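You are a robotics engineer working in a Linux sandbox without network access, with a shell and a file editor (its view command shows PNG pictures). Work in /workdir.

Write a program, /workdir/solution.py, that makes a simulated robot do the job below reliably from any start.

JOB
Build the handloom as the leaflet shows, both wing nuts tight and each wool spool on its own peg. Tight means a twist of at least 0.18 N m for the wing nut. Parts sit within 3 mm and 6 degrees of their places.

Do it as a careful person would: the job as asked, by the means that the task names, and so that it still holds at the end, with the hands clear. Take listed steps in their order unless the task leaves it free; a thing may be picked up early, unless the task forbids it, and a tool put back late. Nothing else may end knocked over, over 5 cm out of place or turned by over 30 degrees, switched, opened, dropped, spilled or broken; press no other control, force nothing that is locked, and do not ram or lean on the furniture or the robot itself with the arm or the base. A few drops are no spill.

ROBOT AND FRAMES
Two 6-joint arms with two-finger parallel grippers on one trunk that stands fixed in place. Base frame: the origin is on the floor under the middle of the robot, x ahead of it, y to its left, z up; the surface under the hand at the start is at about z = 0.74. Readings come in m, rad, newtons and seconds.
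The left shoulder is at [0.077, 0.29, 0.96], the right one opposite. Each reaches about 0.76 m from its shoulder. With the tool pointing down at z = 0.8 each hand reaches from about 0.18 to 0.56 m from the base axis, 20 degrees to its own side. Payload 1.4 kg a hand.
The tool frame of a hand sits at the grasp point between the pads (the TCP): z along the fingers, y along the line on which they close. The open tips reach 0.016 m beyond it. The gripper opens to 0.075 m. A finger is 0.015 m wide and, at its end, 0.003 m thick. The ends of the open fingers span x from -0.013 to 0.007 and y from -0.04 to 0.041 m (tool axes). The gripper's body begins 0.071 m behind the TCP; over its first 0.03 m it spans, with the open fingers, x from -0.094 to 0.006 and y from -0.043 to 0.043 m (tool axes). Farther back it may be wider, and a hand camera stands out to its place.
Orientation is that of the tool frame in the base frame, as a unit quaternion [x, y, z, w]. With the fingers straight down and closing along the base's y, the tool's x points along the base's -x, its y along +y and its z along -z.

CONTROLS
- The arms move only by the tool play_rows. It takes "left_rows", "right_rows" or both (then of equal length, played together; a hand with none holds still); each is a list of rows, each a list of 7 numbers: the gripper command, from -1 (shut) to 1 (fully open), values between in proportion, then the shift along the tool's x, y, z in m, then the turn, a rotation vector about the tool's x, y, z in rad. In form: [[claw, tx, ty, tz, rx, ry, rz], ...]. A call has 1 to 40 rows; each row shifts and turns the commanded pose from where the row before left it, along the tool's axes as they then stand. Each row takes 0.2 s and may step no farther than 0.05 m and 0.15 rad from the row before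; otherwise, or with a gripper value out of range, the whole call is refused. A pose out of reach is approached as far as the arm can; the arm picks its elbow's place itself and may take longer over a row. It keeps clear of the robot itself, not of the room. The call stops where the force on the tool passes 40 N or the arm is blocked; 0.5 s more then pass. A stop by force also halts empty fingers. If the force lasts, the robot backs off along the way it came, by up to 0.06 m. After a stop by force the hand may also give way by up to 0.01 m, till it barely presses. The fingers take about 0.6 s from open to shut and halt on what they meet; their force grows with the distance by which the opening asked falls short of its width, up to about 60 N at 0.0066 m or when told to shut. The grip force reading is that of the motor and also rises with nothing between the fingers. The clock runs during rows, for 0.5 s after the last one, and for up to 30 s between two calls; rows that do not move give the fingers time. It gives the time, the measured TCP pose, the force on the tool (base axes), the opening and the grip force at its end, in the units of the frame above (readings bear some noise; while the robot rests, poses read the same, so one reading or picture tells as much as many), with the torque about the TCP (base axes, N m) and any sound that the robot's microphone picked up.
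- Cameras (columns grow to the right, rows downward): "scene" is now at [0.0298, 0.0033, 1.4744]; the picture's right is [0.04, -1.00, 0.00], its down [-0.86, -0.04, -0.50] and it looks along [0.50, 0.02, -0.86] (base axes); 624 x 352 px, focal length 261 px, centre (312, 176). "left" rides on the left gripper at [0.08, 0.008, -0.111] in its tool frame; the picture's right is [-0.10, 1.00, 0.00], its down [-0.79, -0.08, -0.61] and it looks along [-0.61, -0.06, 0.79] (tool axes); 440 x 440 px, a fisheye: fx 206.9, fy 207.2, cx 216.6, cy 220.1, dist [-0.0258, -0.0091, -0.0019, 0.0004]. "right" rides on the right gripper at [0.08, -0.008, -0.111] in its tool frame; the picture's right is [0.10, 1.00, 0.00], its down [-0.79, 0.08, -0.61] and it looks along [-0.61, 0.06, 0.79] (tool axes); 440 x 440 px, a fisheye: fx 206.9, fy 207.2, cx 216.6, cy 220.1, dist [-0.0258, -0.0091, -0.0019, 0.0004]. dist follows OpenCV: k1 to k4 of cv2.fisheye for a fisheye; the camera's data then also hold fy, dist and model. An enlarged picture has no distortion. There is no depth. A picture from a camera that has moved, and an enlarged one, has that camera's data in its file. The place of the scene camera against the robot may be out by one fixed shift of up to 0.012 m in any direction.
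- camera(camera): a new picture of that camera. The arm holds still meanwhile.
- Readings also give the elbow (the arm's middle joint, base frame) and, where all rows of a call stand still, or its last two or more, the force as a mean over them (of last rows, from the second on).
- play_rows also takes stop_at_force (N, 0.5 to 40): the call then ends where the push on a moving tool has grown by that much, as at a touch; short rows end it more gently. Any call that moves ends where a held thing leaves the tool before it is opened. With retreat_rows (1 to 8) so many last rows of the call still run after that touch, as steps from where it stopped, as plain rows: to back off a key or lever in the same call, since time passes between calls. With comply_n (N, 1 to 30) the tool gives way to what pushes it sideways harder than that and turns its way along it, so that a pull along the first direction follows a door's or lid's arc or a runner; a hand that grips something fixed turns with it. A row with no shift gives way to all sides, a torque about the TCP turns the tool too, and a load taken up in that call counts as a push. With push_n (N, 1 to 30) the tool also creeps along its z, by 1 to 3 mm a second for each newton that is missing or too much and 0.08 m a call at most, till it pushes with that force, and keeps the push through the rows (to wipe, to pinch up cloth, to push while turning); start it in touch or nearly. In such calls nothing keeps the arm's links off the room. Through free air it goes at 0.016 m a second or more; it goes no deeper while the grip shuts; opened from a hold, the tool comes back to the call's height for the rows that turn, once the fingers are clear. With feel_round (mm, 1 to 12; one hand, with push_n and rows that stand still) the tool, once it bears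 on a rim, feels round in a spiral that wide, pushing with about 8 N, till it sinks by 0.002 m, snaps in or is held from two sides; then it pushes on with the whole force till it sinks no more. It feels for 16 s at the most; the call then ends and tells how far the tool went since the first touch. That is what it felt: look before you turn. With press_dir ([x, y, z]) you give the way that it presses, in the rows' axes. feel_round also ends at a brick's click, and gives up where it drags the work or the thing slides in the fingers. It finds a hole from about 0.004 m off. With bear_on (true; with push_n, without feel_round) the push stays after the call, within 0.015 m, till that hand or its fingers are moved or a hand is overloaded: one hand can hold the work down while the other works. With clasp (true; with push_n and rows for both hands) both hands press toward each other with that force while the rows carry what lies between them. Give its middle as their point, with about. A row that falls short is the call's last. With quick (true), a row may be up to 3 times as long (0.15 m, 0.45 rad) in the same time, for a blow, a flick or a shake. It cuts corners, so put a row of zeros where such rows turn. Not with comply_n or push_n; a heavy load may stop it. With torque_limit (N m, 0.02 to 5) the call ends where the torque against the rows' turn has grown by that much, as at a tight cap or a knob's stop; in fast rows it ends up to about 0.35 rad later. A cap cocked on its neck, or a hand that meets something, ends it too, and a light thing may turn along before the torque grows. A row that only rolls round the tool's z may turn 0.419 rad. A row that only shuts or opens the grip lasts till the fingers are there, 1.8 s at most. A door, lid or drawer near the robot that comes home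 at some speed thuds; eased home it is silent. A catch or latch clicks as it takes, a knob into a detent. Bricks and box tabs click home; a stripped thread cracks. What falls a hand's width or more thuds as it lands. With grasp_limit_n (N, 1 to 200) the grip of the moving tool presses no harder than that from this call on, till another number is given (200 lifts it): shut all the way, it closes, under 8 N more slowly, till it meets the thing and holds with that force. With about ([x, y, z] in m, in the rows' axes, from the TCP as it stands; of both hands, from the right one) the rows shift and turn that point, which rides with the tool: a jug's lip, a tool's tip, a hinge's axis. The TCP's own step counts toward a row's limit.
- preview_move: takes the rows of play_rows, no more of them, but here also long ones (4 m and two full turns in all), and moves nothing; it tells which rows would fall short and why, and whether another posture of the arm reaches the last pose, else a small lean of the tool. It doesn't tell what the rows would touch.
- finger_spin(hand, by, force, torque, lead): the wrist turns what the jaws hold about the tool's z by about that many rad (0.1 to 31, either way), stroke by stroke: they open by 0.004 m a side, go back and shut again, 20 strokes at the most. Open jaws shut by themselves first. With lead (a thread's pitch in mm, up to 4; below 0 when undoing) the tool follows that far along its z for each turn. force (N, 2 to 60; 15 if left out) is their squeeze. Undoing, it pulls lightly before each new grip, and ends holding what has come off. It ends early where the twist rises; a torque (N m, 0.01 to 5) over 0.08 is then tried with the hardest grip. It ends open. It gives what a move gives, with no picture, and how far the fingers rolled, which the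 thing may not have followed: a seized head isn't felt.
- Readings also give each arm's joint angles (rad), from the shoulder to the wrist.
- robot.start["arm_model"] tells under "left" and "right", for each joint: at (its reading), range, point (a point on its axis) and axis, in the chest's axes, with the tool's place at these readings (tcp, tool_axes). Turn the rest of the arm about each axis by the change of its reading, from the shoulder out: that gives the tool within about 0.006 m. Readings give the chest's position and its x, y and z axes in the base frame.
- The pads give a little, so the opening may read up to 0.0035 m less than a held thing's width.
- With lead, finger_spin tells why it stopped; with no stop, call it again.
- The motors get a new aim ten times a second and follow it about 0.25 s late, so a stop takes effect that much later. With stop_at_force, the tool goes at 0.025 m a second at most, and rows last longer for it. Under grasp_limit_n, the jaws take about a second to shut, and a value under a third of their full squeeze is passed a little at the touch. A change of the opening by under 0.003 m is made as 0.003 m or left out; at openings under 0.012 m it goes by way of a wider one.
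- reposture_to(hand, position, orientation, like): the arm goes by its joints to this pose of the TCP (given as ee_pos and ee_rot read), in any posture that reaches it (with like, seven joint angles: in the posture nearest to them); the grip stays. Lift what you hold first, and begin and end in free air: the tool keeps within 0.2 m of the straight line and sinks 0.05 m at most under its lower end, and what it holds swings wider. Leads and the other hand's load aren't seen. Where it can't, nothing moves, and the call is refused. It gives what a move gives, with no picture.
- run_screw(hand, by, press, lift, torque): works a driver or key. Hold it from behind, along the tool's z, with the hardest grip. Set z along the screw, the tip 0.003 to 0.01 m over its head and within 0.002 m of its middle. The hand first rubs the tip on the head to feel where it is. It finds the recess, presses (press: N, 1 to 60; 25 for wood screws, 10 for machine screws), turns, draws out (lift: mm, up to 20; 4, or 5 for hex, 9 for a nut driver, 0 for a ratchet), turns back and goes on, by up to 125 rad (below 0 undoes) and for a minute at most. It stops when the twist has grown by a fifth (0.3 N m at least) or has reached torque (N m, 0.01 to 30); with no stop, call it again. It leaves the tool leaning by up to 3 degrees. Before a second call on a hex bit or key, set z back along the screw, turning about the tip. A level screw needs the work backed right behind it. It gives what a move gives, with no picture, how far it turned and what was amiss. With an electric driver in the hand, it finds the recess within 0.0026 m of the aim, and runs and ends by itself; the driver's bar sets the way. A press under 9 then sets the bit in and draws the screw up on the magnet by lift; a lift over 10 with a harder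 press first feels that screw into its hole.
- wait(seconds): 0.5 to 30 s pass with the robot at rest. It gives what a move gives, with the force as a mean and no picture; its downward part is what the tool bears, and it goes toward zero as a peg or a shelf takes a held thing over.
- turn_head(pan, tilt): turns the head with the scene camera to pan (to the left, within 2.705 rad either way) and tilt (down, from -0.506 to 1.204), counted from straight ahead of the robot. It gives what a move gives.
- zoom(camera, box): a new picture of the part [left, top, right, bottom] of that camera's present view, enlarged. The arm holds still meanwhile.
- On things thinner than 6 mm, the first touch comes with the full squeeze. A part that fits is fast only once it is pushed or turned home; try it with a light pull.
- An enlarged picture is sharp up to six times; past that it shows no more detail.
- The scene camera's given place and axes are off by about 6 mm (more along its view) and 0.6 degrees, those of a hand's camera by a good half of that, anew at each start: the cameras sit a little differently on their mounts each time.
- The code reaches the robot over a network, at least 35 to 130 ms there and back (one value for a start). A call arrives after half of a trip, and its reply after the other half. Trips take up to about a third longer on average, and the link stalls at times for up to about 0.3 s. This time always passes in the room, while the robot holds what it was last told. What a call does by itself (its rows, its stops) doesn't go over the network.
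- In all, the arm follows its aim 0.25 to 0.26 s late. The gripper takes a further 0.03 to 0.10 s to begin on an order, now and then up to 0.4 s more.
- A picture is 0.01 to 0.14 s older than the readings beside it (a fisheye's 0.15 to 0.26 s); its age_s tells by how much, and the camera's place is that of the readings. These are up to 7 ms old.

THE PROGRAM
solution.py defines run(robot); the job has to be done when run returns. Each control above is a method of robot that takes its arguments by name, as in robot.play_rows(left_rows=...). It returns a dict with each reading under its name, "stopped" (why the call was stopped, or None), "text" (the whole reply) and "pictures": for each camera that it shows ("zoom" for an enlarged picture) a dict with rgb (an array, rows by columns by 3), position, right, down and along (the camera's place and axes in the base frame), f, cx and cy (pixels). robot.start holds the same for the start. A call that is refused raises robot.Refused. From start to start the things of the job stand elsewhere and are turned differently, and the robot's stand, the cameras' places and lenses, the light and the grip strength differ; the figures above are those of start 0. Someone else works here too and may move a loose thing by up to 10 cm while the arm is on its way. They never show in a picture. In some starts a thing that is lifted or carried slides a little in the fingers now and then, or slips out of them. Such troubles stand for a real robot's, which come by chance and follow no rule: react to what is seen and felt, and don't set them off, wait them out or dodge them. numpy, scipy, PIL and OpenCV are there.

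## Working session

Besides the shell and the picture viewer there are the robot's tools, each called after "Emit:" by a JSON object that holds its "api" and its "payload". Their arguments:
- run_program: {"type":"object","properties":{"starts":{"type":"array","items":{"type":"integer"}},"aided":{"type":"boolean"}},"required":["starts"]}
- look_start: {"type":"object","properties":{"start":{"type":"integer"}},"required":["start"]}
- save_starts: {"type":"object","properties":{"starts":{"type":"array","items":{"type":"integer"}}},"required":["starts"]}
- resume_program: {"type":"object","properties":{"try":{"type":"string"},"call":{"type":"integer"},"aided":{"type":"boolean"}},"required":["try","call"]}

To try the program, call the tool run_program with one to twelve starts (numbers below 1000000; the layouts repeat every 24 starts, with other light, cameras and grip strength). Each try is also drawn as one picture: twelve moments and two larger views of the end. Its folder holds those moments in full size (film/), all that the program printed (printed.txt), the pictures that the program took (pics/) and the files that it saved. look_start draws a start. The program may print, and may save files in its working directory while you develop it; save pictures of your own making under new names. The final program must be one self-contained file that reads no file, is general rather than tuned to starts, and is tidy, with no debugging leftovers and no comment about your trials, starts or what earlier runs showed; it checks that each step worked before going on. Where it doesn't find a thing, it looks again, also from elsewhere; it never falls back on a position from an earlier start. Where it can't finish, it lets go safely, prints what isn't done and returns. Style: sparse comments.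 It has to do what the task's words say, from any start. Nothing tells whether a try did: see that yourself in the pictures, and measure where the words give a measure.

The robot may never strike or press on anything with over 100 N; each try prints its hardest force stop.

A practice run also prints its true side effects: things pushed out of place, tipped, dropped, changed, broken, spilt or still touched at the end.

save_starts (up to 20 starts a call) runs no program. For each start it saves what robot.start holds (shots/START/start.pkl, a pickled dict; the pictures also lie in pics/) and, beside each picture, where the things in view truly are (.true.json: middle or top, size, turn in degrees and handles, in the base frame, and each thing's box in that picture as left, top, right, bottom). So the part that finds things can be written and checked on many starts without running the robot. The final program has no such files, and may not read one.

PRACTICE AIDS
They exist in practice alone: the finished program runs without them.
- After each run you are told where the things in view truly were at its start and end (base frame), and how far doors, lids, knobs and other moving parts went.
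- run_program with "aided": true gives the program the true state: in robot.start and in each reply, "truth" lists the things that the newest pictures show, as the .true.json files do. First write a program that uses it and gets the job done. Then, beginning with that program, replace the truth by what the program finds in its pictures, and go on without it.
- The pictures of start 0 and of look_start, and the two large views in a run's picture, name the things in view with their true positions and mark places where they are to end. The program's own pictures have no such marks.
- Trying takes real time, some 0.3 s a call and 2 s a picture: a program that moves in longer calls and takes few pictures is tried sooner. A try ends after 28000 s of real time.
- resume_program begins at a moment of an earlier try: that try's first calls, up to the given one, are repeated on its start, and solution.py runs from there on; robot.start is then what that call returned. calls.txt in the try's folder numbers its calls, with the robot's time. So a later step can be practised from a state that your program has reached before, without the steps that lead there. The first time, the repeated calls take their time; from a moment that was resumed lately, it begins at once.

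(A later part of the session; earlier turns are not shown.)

```bash
cd /workdir && wc -l src/*.py && cat src/a_geom.py src/b_kit.py
```

```text
  179 src/a_geom.py
   80 src/b_kit.py
  283 src/c_vision.py
  256 src/d_arm.py
  135 src/e_plan.py
   96 src/f_parts.py
  176 src/g_survey.py
  165 src/h_cell.py
  270 src/i_job.py
  162 src/j_job.py
 1802 total
import copy
import itertools

import cv2
import numpy as np
from scipy.optimize import linear_sum_assignment
from scipy.sparse.csgraph import dijkstra
from scipy.spatial import ConvexHull
from scipy.spatial.transform import Rotation

MM = 1e-3
DEG = np.pi / 180
EX, EY, EZ = np.eye(3)


# ---------------------------------------------------------------- poses

def skew(v):
    return np.cross(np.eye(3), np.asarray(v, float)[..., None, :])


def rot(v):
    a = np.linalg.norm(v, axis=-1)[..., None, None] + 1e-12
    K = skew(v) / a
    return np.eye(3) + np.sin(a) * K + (1 - np.cos(a)) * K @ K


def rotvec(R):
    return Rotation.from_matrix(R).as_rotvec()


def pose(p=(0, 0, 0), R=None, yaw=0.0):
    R = rot(np.multiply.outer(yaw, EZ)) if R is None else R
    T = np.zeros(np.broadcast_shapes(np.shape(p)[:-1], R.shape[:-2]) + (4, 4))
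    T[..., :3, :3], T[..., :3, 3], T[..., 3, 3] = R, p, 1
    return T


def inv(T):
    R = T[..., :3, :3].swapaxes(-1, -2)
    return pose(-(R @ T[..., :3, 3:])[..., 0], R)


def apply(T, P):
    return np.asarray(P) @ T[:3, :3].T + T[:3, 3]


def moved(T, d):
    """T shifted by d[:3] and turned about its own origin by d[3:], in world axes."""
    return pose(T[..., :3, 3] + d[..., :3], rot(d[..., 3:]) @ T[..., :3, :3])


def between(A, B):
    turn = rotvec(B[..., :3, :3] @ A[..., :3, :3].swapaxes(-1, -2))
    return np.concatenate([B[..., :3, 3] - A[..., :3, 3], turn], -1)


def turned(axis, angle, about=(0, 0, 0)):
    R = rot(np.multiply.outer(angle, axis))
    return pose(about - R @ about, R)


def yaws(n):
    return turned(EZ, np.arange(n) * 2 * np.pi / n)


def raised(T, dz):
    return pose(np.multiply.outer(dz, EZ)) @ T


def yaw_of(T):
    return np.arctan2(T[1, 0], T[0, 0])


def tilt_of(T):
    return np.arccos(np.clip(T[2, 2], -1, 1))


def wrap(a, period=2 * np.pi):
    return (a + period / 2) % period - period / 2


def norm(v):
    return float(np.linalg.norm(v))


# ---------------------------------------------------------------- shapes (sizes in mm)

def box(x0, x1, y0, y1, z0, z1):
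    return np.array(list(itertools.product((x0, x1), (y0, y1), (z0, z1))), float)


def squares(*profile):
    return np.vstack([box(-side / 2, side / 2, -side / 2, side / 2, z, z)[::2] for side, z in profile])


def lathe(profile, x=0.0, y=0.0, n=24):
    a = np.arange(n) * 2 * np.pi / n
    return np.vstack([np.c_[x + r * np.cos(a), y + r * np.sin(a), np.full(n, z)] for r, z in profile])


def pierced(x0, x1, y0, y1, z0, z1, hx, hys, side):
    """A slab with square holes in a row along y, as boxes."""
    h = side / 2
    cuts = [y0] + [y + s for y in hys for s in (-h, h)] + [y1]
    return ([box(x0, hx - h, y0, y1, z0, z1), box(hx + h, x1, y0, y1, z0, z1)]
            + [box(hx - h, hx + h, a, b, z0, z1) for a, b in zip(cuts[::2], cuts[1::2])])


class Shape:
    """A union of convex solids, with points along the edges that a camera can see."""

    def __init__(self, solids, rims=(), step=1.5, hidden=(), skin=None, grow=0.0):
        planes, edges, faces = [], [], []
        for k, pts in enumerate(list(solids) + list(hidden)):
            hull = ConvexHull(pts * MM)
            eq = hull.equations
            planes.append(eq[np.unique(eq.round(5) + 0.0, axis=0, return_index=True)[1]])
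            faces += list(hull.points[hull.simplices])
            for i, near in enumerate(hull.neighbors if k < len(solids) else ()):
                for j in near:
                    if j > i and eq[i, :3] @ eq[j, :3] < 0.9999:
                        a, b = hull.points[np.intersect1d(hull.simplices[i], hull.simplices[j])]
                        edges.append((a, b, eq[i, :3], eq[j, :3]))
        for x, y, z, r in rims:
            ring = lathe([(r, z)], x, y) * MM
            edges += [(a, b, EZ, EZ) for a, b in zip(ring, np.roll(ring, 1, 0))]
        self.planes, self.grow = np.vstack(planes), grow * MM
        self.first = np.cumsum([0] + [len(p) for p in planes[:-1]])
        self.solids = [pts * MM for pts in list(solids) + list(hidden)]
        self.corners = np.vstack(self.solids)
        self.middle = (self.corners.min(0) + self.corners.max(0)) / 2
        self.half = self.corners.max(0) - self.middle
        self.radius = np.linalg.norm(self.corners - self.middle, axis=1).max()
        if skin:
            self.skin = self.cover(faces, skin * MM)
        rows = []
        for a, b, n1, n2 in edges:
            n = max(1, round(norm(b - a) / (step * MM)))
            rows += [np.r_[a + (b - a) * (i + 0.5) / n, (b - a) / n, n1, n2] for i in range(n)]
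        P, T, N1, N2 = np.split(np.array(rows).reshape(-1, 12), 4, axis=1)
        cos = (N1 * N2).sum(1)
        rim = cos > 0.9999
        side1, side2, beyond = (self.distance(P + d * 2e-4) < 0 for d in (N1 - N2, N2 - N1, N1 + N2))
        hollow = beyond & (side1 != side2) & (abs(cos) < 0.1)
        N1, N2 = np.where((hollow & side1)[:, None], -N1, N1), np.where((hollow & side2)[:, None], -N2, N2)
        keep = rim | hollow | ~(side1 | side2 | beyond)
        self.P, self.T, self.N1, self.N2 = P[keep], T[keep], N1[keep], N2[keep]
        self.rim, self.hollow, self.sharp = rim[keep], hollow[keep], cos[keep] < 0.6
        self.rank = np.arange(len(self.P)) * 0.6180339887 % 1

    def cover(self, faces, step):
        """Points about a step apart all over the faces."""
        P = [self.corners]
        for face in faces:
            n = int(2 * np.ptp(face, axis=0).max() / step) + 1
            a, b = np.array(np.triu_indices(n + 1)) / n
            P.append(np.c_[a, b - a, 1 - b] @ face)
        P = np.vstack(P)
        P = P[np.unique(np.rint((P - self.middle) / step), axis=0, return_index=True)[1]]
        return P[self.distance(P) > -0.5 * MM]

    def distance(self, P):
        """A lower bound on the distance of points (in the shape's frame) from it."""
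        d = P @ self.planes[:, :3].T + self.planes[:, 3]
        return np.maximum.reduceat(d, self.first, axis=1).min(1)

    def hides(self, eye, P, grow=0.0):
        d = P - eye
        t = np.clip(d @ (self.middle - eye) / (d * d).sum(1), 0, 1)
        near = np.flatnonzero(np.linalg.norm(eye + t[:, None] * d - self.middle, axis=1) < self.radius + grow)
        out = np.zeros(len(P), bool)
        if len(near):
            rate = d[near] @ self.planes[:, :3].T
            t = (grow - self.planes[:, :3] @ eye - self.planes[:, 3]) / np.where(abs(rate) < 1e-12, 1e-12, rate)
            enter = np.maximum.reduceat(np.where(rate < 0, t, 0), self.first, axis=1)
            leave = np.minimum.reduceat(np.where(rate >= 0, t, 1), self.first, axis=1)
            out[near] = (enter < leave).any(1)
        return out


# ---------------------------------------------------------------- the kit
# Each part's frame has z up and x away from the robot, as it stands in the finished loom.

TABLE, FLOOR = 0.74, 0.746
POSTS, PEGS = (-100, 100), (-99, -33, 33, 99)


def kit_shapes():
    def section(side, z0, z1):
        return squares((side, z0), (side, z1 - 1.5), (side - 2.1, z1))

    def prong(back, face):
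        return np.vstack([box(back, face, -8, 8, 7.4, 18.1), box(back, face + 1.6 * np.sign(back - face), -8, 8, 7.4, 20.7)])

    def bar(half):
        return lathe([(4.7, -half), (4.7, half)], n=16)

    a = np.arange(16) * np.pi / 8
    oval = np.c_[9 * np.cos(a), 5.25 * np.sin(a)] @ rot(EZ * 54 * DEG)[:2, :2].T + [13.2, 10.7]
    wing = np.vstack([np.c_[oval[:, 0], np.full(16, y), oval[:, 1]] for y in (-1.8, 1.8)])
    slope = rot(EY * 30 * DEG)
    return {
        "base": Shape(pierced(-75, 75, -135, 135, 0, 25.7, 40, POSTS, 16.8)
                      + [lathe([(3.9, 25.7), (3.9, 54.5), (2.6, 55.8)], -46.1, y) for y in PEGS]),
        "post": Shape([squares((13.8, 0), (15.8, 1.5), (15.8, 19.6)), section(25.7, 19.6, 33.7), section(21, 33.7, 104),
                       section(15.7, 104, 168), lathe([(3.9, 168), (3.9, 196.8), (3, 198)])], step=1, skin=4),
        "lower beam": Shape(pierced(-17, 17, -125, 125, 0, 21.7, 0, POSTS, 22.6), skin=6),
        "top beam": Shape([box(-17, 17, -125, 125, 0, 15.8)], [(0, y, 15.8, 5.1) for y in POSTS], skin=6),
        "bracket": Shape(pierced(-15.9, 15.9, -15.9, 15.9, 0, 15.6, 0, (0,), 16.8)
                         + [box(-50, -15.9, -8, 8, 0, 7.4), prong(-22.2, -27.3), prong(-50, -43.3)], step=1, skin=4),
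        "rod": Shape([lathe([(6, -125), (7, -124), (7, 124), (6, 125)])[:, [1, 2, 0]]], skin=5),
        "spool": Shape([lathe([(14.3, 1.9), (18.6, 8), (18.6, 42), (14.3, 48.1)], n=32), lathe([(14, 0), (14, 50)], n=32)],
                       [(0, 0, 48.9, 4.6)], step=1, skin=5),
        "nut": Shape([lathe([(8.6, 0), (8.6, 10.7)]), wing, wing * [-1, 1, 1]], [(0, 0, 10.7, 4.3)], step=1, skin=3),
        "racks": Shape([box(25.2, 144.9, -222, -178.1, 6, 26.4)] + [box(28, 139.6, y - 4.8, y + 4.8, 6, 13.5) for y in (-75, 75)]
                       + [box(x - 4.7, x + 4.7, -333, -307, 6, 15.3) for x in (-75.5, 75.5)], step=2),
        "tray": Shape([bar(335)[:, [0, 2, 1]] + [x, 0, 9.1] for x in (-170.8, 170.8)]
                      + [bar(140)[:, [2, 0, 1]] + [0, y, 9.1] for y in (-366, 366)], step=5,
                      hidden=[lathe([(4.7, 0), (4.7, 13.8)], x * (140 + 31 * np.cos(t)), y * (335 + 31 * np.sin(t)), 8)
                              for x in (-1, 1) for y in (-1, 1) for t in np.arange(1, 5) * np.pi / 10]),
        "floor": Shape([], hidden=[box(-172, 172, -367, 367, 0, 6)]),
        "leaflet": Shape([box(0, 2, -211, 211, 3, 303) @ slope.T, box(-0.6, 0, -163, -38.5, 14, 82.5) @ slope.T], step=3,
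                         hidden=[np.vstack([box(20, 195, -205, 205, 0, 1), box(150, 151, -205, 205, 240, 241)])]),
    }


SHAPES = kit_shapes()


# ---------------------------------------------------------------- the robot's shape

def finger(side):
    def section(z, x, inner, outer, taper=0.0):
        return np.array([[6.2 - (z - 14) / 55, inner, z], [6.2 - (z - 14) / 55, outer, z],
                         [x, inner * 0.65, z], [x, outer - taper, z]]) * [1, side, 1]

    cuts = [section(14, -5.3, 0, 2.8, 1.1), section(-12.5, -29, 1.4, 7.2, 0.9), section(-28, -43, 2.7, 13.3, 0.7),
            section(-48, -66, 4, 25), section(-56, -94, 4, 29), section(-74, -94, 4, 29)]
    pieces = [np.vstack(pair) for pair in zip(cuts, cuts[1:])]
    return (Shape(pieces[:2], step=0.7, skin=2.5, grow=0.8), Shape([], hidden=pieces[2:], skin=7, grow=2))


def hand(side):
    """The gripper's body, and its camera, which sits towards `side` of the tool's y."""
    body = [box(-94, 6, -45, 45, -91, -66), lathe([(30, -91), (30, -200)], -44, 0, 12), box(-95, -70, -17, 17, -121, -91)]
    cube = box(-11, 11, -11, 11, -24, -2) @ rot(EY * -38 * DEG).T + [80, 8 * side, -111]
    stalk = np.vstack([box(-20, -19, -4, 4, -130, -120), box(80, 81, 8 * side - 4, 8 * side + 4, -127, -118)])
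    return Shape([], hidden=body, skin=8, grow=2), Shape([], hidden=[cube, stalk], skin=5, grow=2)


# Upper arm, forearm and wrist, from the shoulder, with the upper arm upright and the rest level.
LINKS = [Shape([], hidden=solids, skin=18, grow=10) for solids in (
    [box(-15, 55, -38, 38, 140, 300)],
    [box(-15, 70, -38, 38, 230, 355), box(60, 290, -32, 32, 294, 356)],
    [box(240, 345, -38, 38, 290, 358), box(295, 373, -33, 33, 355, 422)])]
FINGERS = {side: finger(side) for side in (1, -1)}
STAND = Shape([], hidden=[box(-300, 160, -425, 425, 700, 893)] + [lathe([(68, 880), (68, 1010)], 60, y, 12) for y in (-300, 300)])
TABLETOP = Shape([], hidden=[box(150, 1000, -800, 800, 700, TABLE / MM)])
```

```bash
cd /workdir && cat src/c_vision.py
```

```text
# ---------------------------------------------------------------- pictures and model fitting

class Node:
    """A frame in the world model; it may carry a shape and ride on another node."""

    def __init__(self, name, T, shape=None, parent=None):
        self.name, self.shape, self.parent = name, shape, parent
        self.T, self.points, self.match = T, 0.0, 0.0

    @property
    def T(self):
        return self.local if self.parent is None else self.parent.T @ self.local

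    @T.setter
    def T(self, T):
        self.local = T if self.parent is None else inv(self.parent.T) @ T

    def ride(self, parent):
        T = self.T
        self.parent = parent
        self.T = T

    def chain(self):
        return [self] + (self.parent.chain() if self.parent else [])

    @property
    def p(self):
        return self.T[:3, 3]


def camera_pose(pic):
    axes = np.c_[pic["right"], pic["down"], pic["along"]]
    return pose(pic["position"], Rotation.from_matrix(axes).as_matrix())


class View:
    """A picture, taken from the node `eye`."""

    def __init__(self, pic, eye):
        self.eye = eye
        self.rgb = np.asarray(pic["rgb"], np.float32)
        self.f = np.array([pic["f"], pic.get("fy", pic["f"])])
        self.c = np.array([pic["cx"], pic["cy"]]) - 0.5
        self.dist = pic.get("dist")
        self.size = np.array(self.rgb.shape[1::-1])
        self.maps = {}

    def project(self, P):
        C = apply(inv(self.eye.T), P)
        if self.dist is None:
            return C[..., :2] / np.maximum(C[..., 2:], 1e-3) * self.f + self.c
        r = np.linalg.norm(C[..., :2], axis=-1, keepdims=True) + 1e-12
        a = np.arctan2(r, C[..., 2:])
        a2 = np.minimum(a, 1.3) ** 2
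        return C[..., :2] / r * a * np.polyval(np.r_[self.dist[::-1], 1], a2) * self.f + self.c

    def slope(self, P):
        """Pixels and their derivative by the points' places."""
        uv = self.project(P)
        return uv, np.stack([self.project(P + e * 1e-5) - uv for e in np.eye(3)], -1) * 1e5

    def ray(self, uv):
        xy = (np.asarray(uv, float) - self.c) / self.f
        if self.dist is not None:
            r = np.linalg.norm(xy, axis=-1, keepdims=True) + 1e-12
            a = r
            for _ in range(6):
                a = r / np.polyval(np.r_[self.dist[::-1], 1], a * a)
            xy = xy / r * np.tan(a)
        return np.concatenate([xy, np.ones_like(xy[..., :1])], -1) @ self.eye.T[:3, :3].T

    def on_level(self, uv, z):
        d = self.ray(uv)
        return self.eye.p + d * (z - self.eye.p[2]) / d[..., 2:]

    def inside(self, uv, margin=4):
        ok = ((uv > margin) & (uv < self.size - 1 - margin)).all(-1)
        if self.dist is not None:
            ok &= np.linalg.norm(uv - self.size / 2, axis=-1) < self.size[0] / 2 - 6 - margin
        return ok

    def sample(self, uv, image=None):
        uv = np.asarray(uv, np.float32)
        flat = uv.reshape(-1, 2)
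        grid = np.resize(flat, ((len(flat) + 999) // 1000, 1000, 2))
        out = cv2.remap(self.rgb if image is None else image, grid, None, cv2.INTER_LINEAR,
                        borderMode=cv2.BORDER_REPLICATE)
        return out.reshape(grid.shape[0] * 1000, -1)[:len(flat)].reshape(uv.shape[:-1] + (-1,))

    def edge_map(self, slack):
        """Edge strength for eight directions, spread over `slack` pixels."""
        if slack not in self.maps:
            img = cv2.GaussianBlur(self.rgb, (0, 0), 0.9)
            level = img.mean(2) + 40
            gx, gy = (cv2.Sobel(img, cv2.CV_32F, a, 1 - a) / 8 for a in (1, 0))
            disc = cv2.getStructuringElement(cv2.MORPH_ELLIPSE, (2 * slack + 1,) * 2)
            layers = []
            for a in np.arange(8) * np.pi / 8:
                c, s = np.float32(np.cos(a)), np.float32(np.sin(a))
                g = np.linalg.norm(gx * c + gy * s, axis=2) - 1.5 * np.linalg.norm(gy * c - gx * s, axis=2)
                g = np.tanh(np.maximum(g / level - 0.015, 0) / 0.08)
                layers.append(cv2.GaussianBlur(cv2.dilate(g, disc), (0, 0), 0.5 * slack + 0.5))
            self.maps[slack] = np.array(layers)
        return self.maps[slack]


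def overhead(views, low, high):
    """The views redrawn as one that looks straight down from their place, at 1 mm a pixel between two corners."""
    eye = views[0].eye
    rows, columns = np.rint((np.array(high) - low) / MM).astype(int)
    cy, cx = (high - eye.p[:2]) / MM
    down = Node("overhead", pose(eye.p, -np.eye(3)[[1, 0, 2]]), parent=eye)
    top = View({"rgb": np.zeros((rows, columns, 3)), "f": (eye.p[2] - FLOOR) / MM, "cx": cx, "cy": cy}, down)
    P = top.on_level(np.stack(np.meshgrid(np.arange(columns), np.arange(rows)), -1), FLOOR)
    top.rgb = views[0].sample(views[0].project(P))
    for view in views[1:]:
        uv = view.project(P)
        inside = view.inside(uv, 1)
        top.rgb[inside] = view.sample(uv[inside])
    return top


def silhouette(view, nodes):
    mask = np.zeros(view.rgb.shape[:2], np.uint8)
    for node in nodes:
        for solid in node.shape.solids:
            uv = view.project(apply(node.T, solid)).clip(-5000, 5000)
            cv2.fillConvexPoly(mask, cv2.convexHull(np.rint(uv).astype(np.int32)), 1)
    return mask


def outline(view, nodes, blockers=(), spacing=4.0):
    """The visible edge points of nodes: per node, local points, tangents and weights."""
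    out = []
    eye = view.eye.p
    for node in nodes:
        s, T = node.shape, node.T
        sight = apply(inv(T), eye) - s.P
        sight /= np.linalg.norm(sight, axis=1, keepdims=True)
        f1, f2 = (sight * s.N1).sum(1), (sight * s.N2).sum(1)
        contour = (f1 * f2 < 0) & ~s.hollow
        i = np.flatnonzero(contour | ((s.sharp | s.rim) & (np.minimum(f1, f2) > 0.05)))
        uv = view.project(apply(T, s.P[i]))
        length = np.linalg.norm(view.project(apply(T, s.P[i] + s.T[i])) - uv, axis=1)
        i = i[view.inside(uv) & (s.rank[i] < length / spacing)]
        P = apply(T, s.P[i] + np.where(s.rim[i, None], 1e-3, 3e-4) * (s.N1[i] + s.N2[i] + sight[i]))
        for other in {node, *blockers}:
            if len(i):
                back = inv(other.T)
                seen = ~other.shape.hides(apply(back, eye), apply(back, P), other.shape.grow * (other is not node))
                i, P = i[seen], P[seen]
        if len(i):
            out.append((node, s.P[i], s.T[i], np.where(contour[i] | s.rim[i], 1.0, 0.5)))
    return out


def image_edges(view, P, T):
    uv, J = view.slope(P)
    t = np.einsum("nij,nj->ni", J, T)
    t /= np.linalg.norm(t, axis=1, keepdims=True) + 1e-12
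    return uv, J, t, t[:, ::-1] * [-1, 1]


def nearest_edge(view, uv, t, n, reach):
    """Offset along n, in pixels, of the best edge within reach, and how clear it is."""
    s = np.arange(-int(reach) - 3, int(reach) + 4)
    at = uv[:, None, None] + s[:, None, None] * n[:, None, None] + np.array([-1.5, 0, 1.5])[:, None] * t[:, None, None]
    line = view.sample(at).mean(2)
    g = np.linalg.norm(line[:, 2:] - line[:, :-2], axis=2) / 2
    lo, mid, hi = g[:, :-2], g[:, 1:-1], g[:, 2:]
    clear = np.tanh(np.maximum(mid / (line[:, 2:-2].mean(2) + 40) - 0.015, 0) / 0.1)
    at = s[2:-2] + 0.5 * (hi - lo) / np.maximum(2 * mid - lo - hi, 1e-6)
    merit = ((mid >= lo) & (mid > hi)) * clear * np.exp(-0.5 * np.minimum(abs(at) / (0.7 * reach), 9) ** 2)
    pick = np.arange(len(uv)), merit.argmax(1)
    found = merit[pick] > 0.03
    return np.where(found, at[pick], 0), found * clear[pick]


def spread(xy, z, tilt, yaw):
    """Standard deviations of a pose: mm and degrees."""
    return np.array([xy * MM, xy * MM, z * MM, tilt * DEG, tilt * DEG, yaw * DEG])


def fit(views, nodes, free, blockers=(), reaches=(5, 3, 2, 1.5), trust=None):
    """Move the `free` nodes (node: deviations, or a 6 x k basis) till the nodes' edges lie on the pictures'.

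    Each node seen gets the number of its visible edge points and the share that match; gives the free ones' covariances.
    """
    order = sorted(free, key=lambda n: len(n.chain()))
    basis = [np.diag(free[n]) if np.ndim(free[n]) == 1 else free[n] for n in order]
    ends = np.cumsum([0] + [b.shape[1] for b in basis])
    x = np.zeros(ends[-1])
    H = np.eye(len(x))
    for node in nodes:
        node.points = node.match = 0.0
    for turn, reach in enumerate(reaches):
        if turn in (0, 2):
            seen = [(v, *o) for v in views for o in outline(v, nodes, blockers)]
        if not seen:
            break
        rows, gaps, weights, owners = [], [], [], []
        for view, node, P, T, w in seen:
            P = apply(node.T, P)
            uv, J, t, n = image_edges(view, P, T @ node.T[:3, :3].T)
            gap, clear = nearest_edge(view, uv, t, n, reach)
            g = np.einsum("ni,nij->nj", n, J)
            A = np.zeros((len(P), len(x)))
            for k, other in enumerate(order):
                sign = (other in node.chain()) - (other in view.eye.chain())
                if sign:
                    A[:, ends[k]:ends[k + 1]] = sign * np.c_[g, np.cross(P - other.p, g)] @ basis[k]
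            floor = (trust or {}).get(node, 0.15 * MM) * np.linalg.norm(g, axis=1)
            rows.append(A)
            gaps.append(gap)
            weights.append(w * clear / (0.4 ** 2 + floor ** 2) / 3)
            owners.append((node, w, clear, np.maximum(1.2, 2.5 * floor)))
        A, gap, w = np.vstack(rows), np.concatenate(gaps), np.concatenate(weights)
        dx = np.zeros_like(x)
        for scale in (reach, reach, 0.6 * reach, 0.4 * reach, 0.4 * reach):
            ww = w / (1 + ((gap - A @ dx) / scale) ** 2) ** 2
            H = A.T @ (A * ww[:, None]) + np.eye(len(x))
            dx = np.linalg.solve(H, A.T @ (ww * gap) - x)
        x += dx
        for k, node in enumerate(order):
            node.T = moved(node.T, basis[k] @ dx[ends[k]:ends[k + 1]])
        sums = {}
        left = np.split(abs(gap - A @ dx), np.cumsum([len(g) for g in gaps])[:-1])
        for (node, w, clear, near), r in zip(owners, left):
            sums[node] = sums.get(node, 0) + np.array([w.sum(), w[(r < near) & (clear > 0.15)].sum()])
        for node, (points, good) in sums.items():
            node.points, node.match = points, good / points
    cov = np.linalg.inv(H)
    return {node: b @ cov[i:j, i:j] @ b.T for node, b, i, j in zip(order, basis, ends, ends[1:])}


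def agreement(nodes):
    return sum(n.points * n.match for n in nodes) / (sum(n.points for n in nodes) + 10)


def freedom(frame, node, sizes):
    """A basis for the node's motion along and about the axes of a frame, in mm and degrees."""
    R, arm = frame[:3, :3], node.p - frame[:3, 3]
    return np.block([[R * MM, -skew(arm) @ R * DEG], [0 * R, R * DEG]]) * sizes


def sweep(view, nodes, mover, steps, blockers=(), slack=2, about=None, most=350):
    """Try the steps (n x 6) on `mover`, about a point; score how well the nodes' edges meet the picture's."""
    seen = outline(view, nodes, blockers)
    if not seen:
        return np.zeros(len(steps))
    P = np.vstack([apply(node.T, P) for node, P, _, _ in seen])
    T = np.vstack([T @ node.T[:3, :3].T for node, _, T, _ in seen])
    w = np.concatenate([o[3] for o in seen])
    pick = np.unique(np.linspace(0, len(P) - 1, most).astype(int))
    P, T, w = P[pick], T[pick], w[pick]
    uv, J, _, n = image_edges(view, P, T)
    arm = P - (mover.p if about is None else about)
    J = np.concatenate([J, np.cross(arm[:, None], J)], 2) * (-1 if mover in view.eye.chain() else 1)
    at = np.rint(uv + (steps @ J.reshape(-1, 6).T).reshape(len(steps), -1, 2)).astype(int).clip(0, view.size - 1)
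    layer = np.rint(np.arctan2(n[:, 1], n[:, 0]) * 8 / np.pi).astype(int) % 8
    return view.edge_map(slack)[layer, at[..., 1], at[..., 0]] @ w / w.sum()


def grid(*axes):
    return np.stack(np.meshgrid(*axes, indexing="ij"), -1).reshape(-1, len(axes))


def span(half, step):
    n = int(round(half / step))
    return np.arange(-n, n + 1) * step


def hunt(views, node, poses, frame, tries, blockers, toll=0.004):
    """Try a node at some poses, each with small steps along and about a frame's axes (mm, degrees); keep the best."""
    found = []
    for node.T in poses:
        steps = tries @ freedom(frame, node, 1).T
        score = np.mean([sweep(v, [node], node, steps, blockers, 3 if v.dist is None else 1) for v in views], 0)
        score -= toll * np.linalg.norm(tries, axis=1)
        found.append((score.max(), moved(node.T, steps[score.argmax()])))
    node.T = max(found, key=lambda f: f[0])[1]
```

```bash
cd /workdir && cat src/d_arm.py
```

```text
# ---------------------------------------------------------------- the arms

JOINTS = [0, 1, 3, 4, 5, 6]
LEVEL = np.array([0, 0, np.pi / 2, 0, np.pi / 2, 0])
FRICTION = np.array([0.005, 0.011, 0.007, 0.008, 0.0055, 0.006])
LIMIT = np.array([0.14, 0.14, 0.14, 0.045, 0.14, 0.14])
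FULL_GAP, THIN, EMPTY = 0.075, 0.006, 0.001
PAD = np.array([0.4, 0, 8.5]) * MM
DOWN = pose(R=np.diag([-1.0, 1.0, -1.0]))


class Chain:
    """Kinematics of one arm, with a running estimate of how the true tool lies off the joint readings."""

    def __init__(self, model, chest):
        self.zero, self.points = np.array(model["at"])[JOINTS], np.array(model["point"])[JOINTS] + chest
        self.axes = np.array(model["axis"])[JOINTS]
        self.axes /= np.linalg.norm(self.axes, axis=1, keepdims=True)
        self.low, self.high = np.array(model["range"])[JOINTS].T + [LIMIT, -LIMIT]
        self.tip = pose(model["tcp"] + chest, Rotation.from_matrix(np.transpose(model["tool_axes"])).as_matrix())
        _, tip, self.points, axes = self.unfold(LEVEL)
        self.zero, self.axes, self.tip = LEVEL, np.rint(axes), pose(tip[:3, 3], np.rint(tip[:3, :3]))
        self.points[:, 1] = self.tip[1, 3] = self.points[0, 1]
        self.shoulder = np.r_[self.points[0, :2], self.points[1, 2]]
        self.wrist = np.r_[self.points[4, :2], self.points[5, 2]]
        self.mean = np.zeros(42)
        self.cov, self.travel = np.eye(42), 0.0

    def unfold(self, q):
        """Each link's motion from the zero posture, the tool's pose, and the joints' places and axes."""
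        links, points, axes = [pose(np.zeros(np.shape(q)[:-1] + (3,)))], [], []
        for j, (point, axis) in enumerate(zip(self.points, self.axes)):
            points.append(links[-1][..., :3, :3] @ point + links[-1][..., :3, 3])
            axes.append(links[-1][..., :3, :3] @ axis)
            links.append(links[-1] @ turned(axis, q[..., j] - self.zero[j], point))
        return links[1:], links[-1] @ self.tip, np.stack(points, -2), np.stack(axes, -2)

    def jacobian(self, q):
        _, T, points, axes = self.unfold(q)
        return np.concatenate([np.cross(axes, T[..., None, :3, 3] - points), axes], -1).swapaxes(-1, -2)

    def joints(self, T):
        """The elbow-up posture for a tool pose as read, and the room in rad that it leaves to the nearest limit."""
        G = T @ inv(self.tip)
        W = G[..., :3, :3] @ self.wrist + G[..., :3, 3] - self.shoulder
        swing = np.arctan2(W[..., 1], W[..., 0])
        M = rot(np.multiply.outer(-swing, EZ)) @ G[..., :3, :3]
        dip = np.arctan2(-M[..., 2, 0], M[..., 0, 0])
        dip = wrap(dip - 1) + 1
        upper, fore = self.points[2] - self.points[1], self.points[3] - self.points[2]
        a, b, last = upper[2], np.hypot(fore[0], fore[2]), self.wrist[0] - self.points[3, 0]
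        x = np.hypot(W[..., 0], W[..., 1]) - (self.points[1] - self.shoulder)[0] - last * np.cos(dip)
        z = W[..., 2] + last * np.sin(dip)
        span = np.hypot(x, z)
        lean = np.arctan2(x, z) - np.arccos(np.clip((a * a + span ** 2 - b * b) / (2 * a * span), -1, 1))
        droop = np.arctan2(a * np.cos(lean) - z, x - a * np.sin(lean)) + np.arctan2(fore[2], fore[0])
        q = LEVEL + np.stack([swing * self.axes[0, 2], lean, droop - lean, dip - droop,
                              np.arcsin(np.clip(M[..., 1, 0], -1, 1)) * self.axes[4, 2],
                              np.arctan2(-M[..., 1, 2], M[..., 1, 1]) * self.axes[5, 0]], -1)
        room = np.minimum(q - self.low, self.high - q)
        room = np.minimum(room, room * LIMIT.max() / LIMIT).min(-1)
        return q, np.minimum(room, 18 * (a + b - span - 0.007))

    def features(self, q):
        """The tool's pose as read, and how each unknown of the error model shifts and turns it."""
        _, T, points, axes = self.unfold(q)
        p, R = T[..., :3, 3], T[..., :3, :3]
        J = np.concatenate([np.cross(axes, p[..., None, :] - points), axes], -1).swapaxes(-1, -2)
        masses = ((1.4, (points[..., 1, :] + points[..., 2, :]) / 2, 1), (1.0, (points[..., 2, :] + points[..., 3, :]) / 2, 2),
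                  (0.45, points[..., 4, :], 3), (0.4, points[..., 5, :], 4), (0.6, p + R @ [-0.04, 0, -0.1], 5))
        load = sum(9.81 * m * (np.arange(6) <= j) * (axes * np.cross(EZ, at[..., None, :] - points)).sum(-1)
                   for m, at, j in masses)
        world, mount = np.zeros_like(J) + np.eye(6), np.zeros_like(J)
        world[..., :3, 3:] = -skew(p - [0.3, 0, 0.8])
        mount[..., :3, :3] = mount[..., 3:, 3:] = R
        by_joint = (np.full(6, 0.03), load * [0.005, 0.005, 0.005, 0.02, 0.02, 0.02], np.tanh(load / 0.05) * 0.005,
                    (q - [0.4, 0.5, 1.4, 0.8, 1.57, 0]) * 0.008)
        return T, np.concatenate([J * k[..., None, :] for k in by_joint]
                                 + [world * spread(12, 5, 0.3, 0.7), mount * spread(1, 1, 0.25, 0.25),
                                    J * 0.002 + np.diag(spread(0.3, 0.3, 0, 0))], -1)

    def tool_at(self, q):
        T, F = self.features(q)
        return moved(T, F @ self.mean)

    def solve(self, T, rounds=4):
        """Joint readings that bring the true tool to T, and their room."""
        q, room = self.joints(T)
        for _ in range(rounds):
            q, room = self.joints(moved(T, -self.features(q)[1] @ self.mean))
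        return q, room

    def forget(self):
        """The last six unknowns hold only near one posture."""
        keep = np.r_[np.ones(36), np.full(6, np.exp(-0.1 - self.travel / 0.5))]
        self.travel = 0.0
        self.mean *= keep
        self.cov = self.cov * np.outer(keep, keep) + np.diag(1 - keep ** 2 + 1e-5)

    def doubt(self, q):
        F = self.features(q)[1]
        return np.linalg.cholesky(F @ self.cov @ F.T)

    def learn(self, q, T, cov):
        """Take in that the tool was seen at T, with this covariance left."""
        read, F = self.features(q)
        before = F @ self.cov @ F.T
        gain = self.cov @ F.T @ np.linalg.inv(before)
        self.mean += gain @ (between(read, T) - F @ self.mean)
        self.cov += gain @ (cov - before) @ gain.T


class Setback(Exception):
    """A step did not go as planned."""


class Missing(Setback):
    """A part is not where it should be."""


class Arm(Chain):
    def __init__(self, robot, side):
        start = robot.start
        super().__init__(start["arm_model"][side], np.array(start["chest position"]))
        self.robot, self.side, self.out = robot, side, 1 if side == "left" else -1
        self.q = np.array(start["arm_model"][side]["at"])[JOINTS]
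        self.gap, self.twist = start[side + "_finger_gap"], 0.0
        self.claw, self.parked = 1.0, False
        self.held = self.anchor = self.bound = None
        self.aim, self.lag, self.rising = self.unfold(self.q)[1], np.outer([-1, 1], FRICTION), np.ones(6, bool)
        self.home = pose((0.12, 0.6 * self.out, 1.0), yaw=1.2 * self.out) @ DOWN
        self.tool = Node("tool", self.aim)
        self.eye = Node("camera", camera_pose(start["pictures"][side]), parent=self.tool)
        self.shell = hand(self.out)
        self.body = [Node("arm", T, shape, self.tool) for shape, T, _ in self.pieces(self.q, self.gap)]
        self.tips = self.body[:2]

    def hand_pieces(self, T, gap):
        """The hand's solids at tool poses T: shape, poses and the margin to keep round each."""
        jaws = {side: T @ pose(np.multiply.outer(side * np.minimum(gap, FULL_GAP) / 2, EY)) for side in (1, -1)}
        return ([(FINGERS[side][k], jaws[side], 3 * k * MM) for k in (0, 1) for side in jaws]
                + [(shape, T, 3 * MM) for shape in self.shell])

    def pieces(self, q, gap):
        links = [(shape, link @ pose(self.shoulder), 8 * MM) for shape, link in zip(LINKS, self.unfold(q)[0][1:])]
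        return self.hand_pieces(self.tool_at(q), gap) + links

    def update(self, q):
        self.travel += norm(q - self.q)
        self.q = q
        self.tool.T = self.tool_at(q)
        for node, (_, T, _) in zip(self.body, self.pieces(q, self.gap)):
            node.T = T

    def read(self, reply):
        self.gap, self.twist = reply[self.side + "_finger_gap"], reply[self.side + "_moment"][2]
        T = pose(reply[self.side + "_ee_pos"], Rotation.from_quat(reply[self.side + "_ee_rot"]).as_matrix())
        self.update(self.joints(T)[0])
        return reply["stopped"] or ("out of reach" if "out of reach" in reply["text"] else None)

    def go_home(self):
        turn = Rotation.from_matrix(self.home[:3, :3]).as_quat()
        self.read(self.robot.reposture_to(hand=self.side, position=self.home[:3, 3].tolist(), orientation=turn.tolist()))
        self.aim, self.parked = self.home, True

    def play(self, aims, **options):
        """Send the tool through poses, given as the arm reads them; gives the reason if it was stopped."""
        rows = []
        for T in aims:
            d = between(self.aim, T)
            n = int(max(norm(d[:3]) / 0.045, norm(d[3:]) / 0.14)) + 1
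            for stop in moved(self.aim, np.linspace(0, d, n + 1)[1:]):
                step = inv(self.aim) @ stop
                shift, turn = step[:3, 3].round(4), rotvec(step[:3, :3]).round(3)
                rows.append([self.claw] + shift.tolist() + turn.tolist())
                self.aim = self.aim @ pose(shift, rot(turn))
        for first in range(0, len(rows), 40):
            why = self.read(self.robot.play_rows(**{self.side + "_rows": rows[first:first + 40]}, **options))
            if why:
                self.aim = self.unfold(self.q)[1]
                return why
        return None

    def follow(self, path):
        """Take the joints through postures, each one's aim running ahead by the lag that its friction causes."""
        last, lead, aims = self.q, self.joints(self.aim)[0] - self.q, []
        for before, q in zip([self.q] + list(path), path):
            going = abs(q - last) > 0.0015
            self.rising = np.where(going, q > last, self.rising)
            ahead = np.where(going, np.where(self.rising, self.lag[1], self.lag[0]), lead)
            if abs(ahead - lead).max() > 0.004:
                aims.append(before + ahead)
            last, lead = np.where(going, q, last), ahead
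            aims.append(q + lead)
        why = self.play(list(self.unfold(np.array(aims + aims[-1:] * 2))[1]))
        if why or abs(self.q - path[-1]).max() > 0.2:
            raise Setback("the %s arm fell short: %s" % (self.side, why))

    def arrive(self, path):
        """Follow a path that ends in free air, and learn the joints' lag from where they stop."""
        self.follow(path)
        miss = 0.55 * (path[-1] - self.q).clip(-0.02, 0.02)
        self.lag += np.where([~self.rising, self.rising], miss, 0.5 * miss)

    def steps(self, a, b, step):
        """Postures from a to b that move the tool by no more than a step each."""
        T = self.unfold(np.linspace(a, b, 9))[1]
        d = between(T[:-1], T[1:])
        most = max(np.linalg.norm(d[:, :3], axis=1).max() / step, np.linalg.norm(d[:, 3:], axis=1).max() / 0.1)
        return list(np.linspace(a, b, int(8 * most) + 2)[1:])

    def postures(self, poses):
        Q, room = self.solve(poses)
        if room.min() < -0.1:
            raise Setback("out of the %s arm's reach" % self.side)
        return list(Q)

    def line(self, A, B, step):
        """Postures that take the true tool straight from A to B."""
        d = between(A, B)
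        n = int(max(norm(d[:3]) / step, norm(d[3:]) / min(8 * step, 0.1))) + 1
        return self.postures(moved(A, np.linspace(0, d, n + 1)[1:]))

    def glide(self, T, step):
        self.follow(self.line(self.tool.T, T, step))

    def approach(self, T, back):
        """Come to T from `back` away with a run-up in every joint, which makes the stop repeatable."""
        start = pose(back) @ T
        Q = np.array([self.solve(start)[0]] + self.line(start, T, 0.0026))
        way = np.where(Q[-1] - Q[0] < -0.003, -1, 1)
        spare = 0.007 * np.clip(np.linspace(1, -0.6, len(Q)), 0, 1)[:, None]
        Q = Q[-1] - way * np.maximum(way * (Q[-1] - Q), spare)
        self.arrive(self.line(self.tool.T, start, 0.008)[:-1] + [Q[0]] * 2 + list(Q[1:]))

    def jaws(self, gap, rows=2, **options):
        self.claw = float(np.clip(2 * gap / FULL_GAP - 1, -1, 1))
        self.play([self.aim] * rows, **options)

    def unclamp(self, gap):
        """Stop pressing, then open the fingers."""
        self.play([self.unfold(self.q + self.lag.mean(0))[1]])
        self.jaws(gap)

    def pictures(self, *foci):
        """A view from the hand's camera, and an enlarged one round each set of points."""
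        views = [View(self.robot.camera(camera=self.side)["pictures"][self.side], self.eye)]
        for focus in foci:
            uv = views[0].project(focus).clip(40, 400)
            half = np.clip(np.ptp(uv, axis=0).max() / 2 + 10, 45, 120)
            middle = ((uv.min(0) + uv.max(0)) / 2).clip(25 + half, 415 - half)
            frame = np.r_[middle - half, middle + half].astype(int).tolist()
            views.append(View(self.robot.zoom(camera=self.side, box=frame)["pictures"]["zoom"], self.eye))
        return views
```

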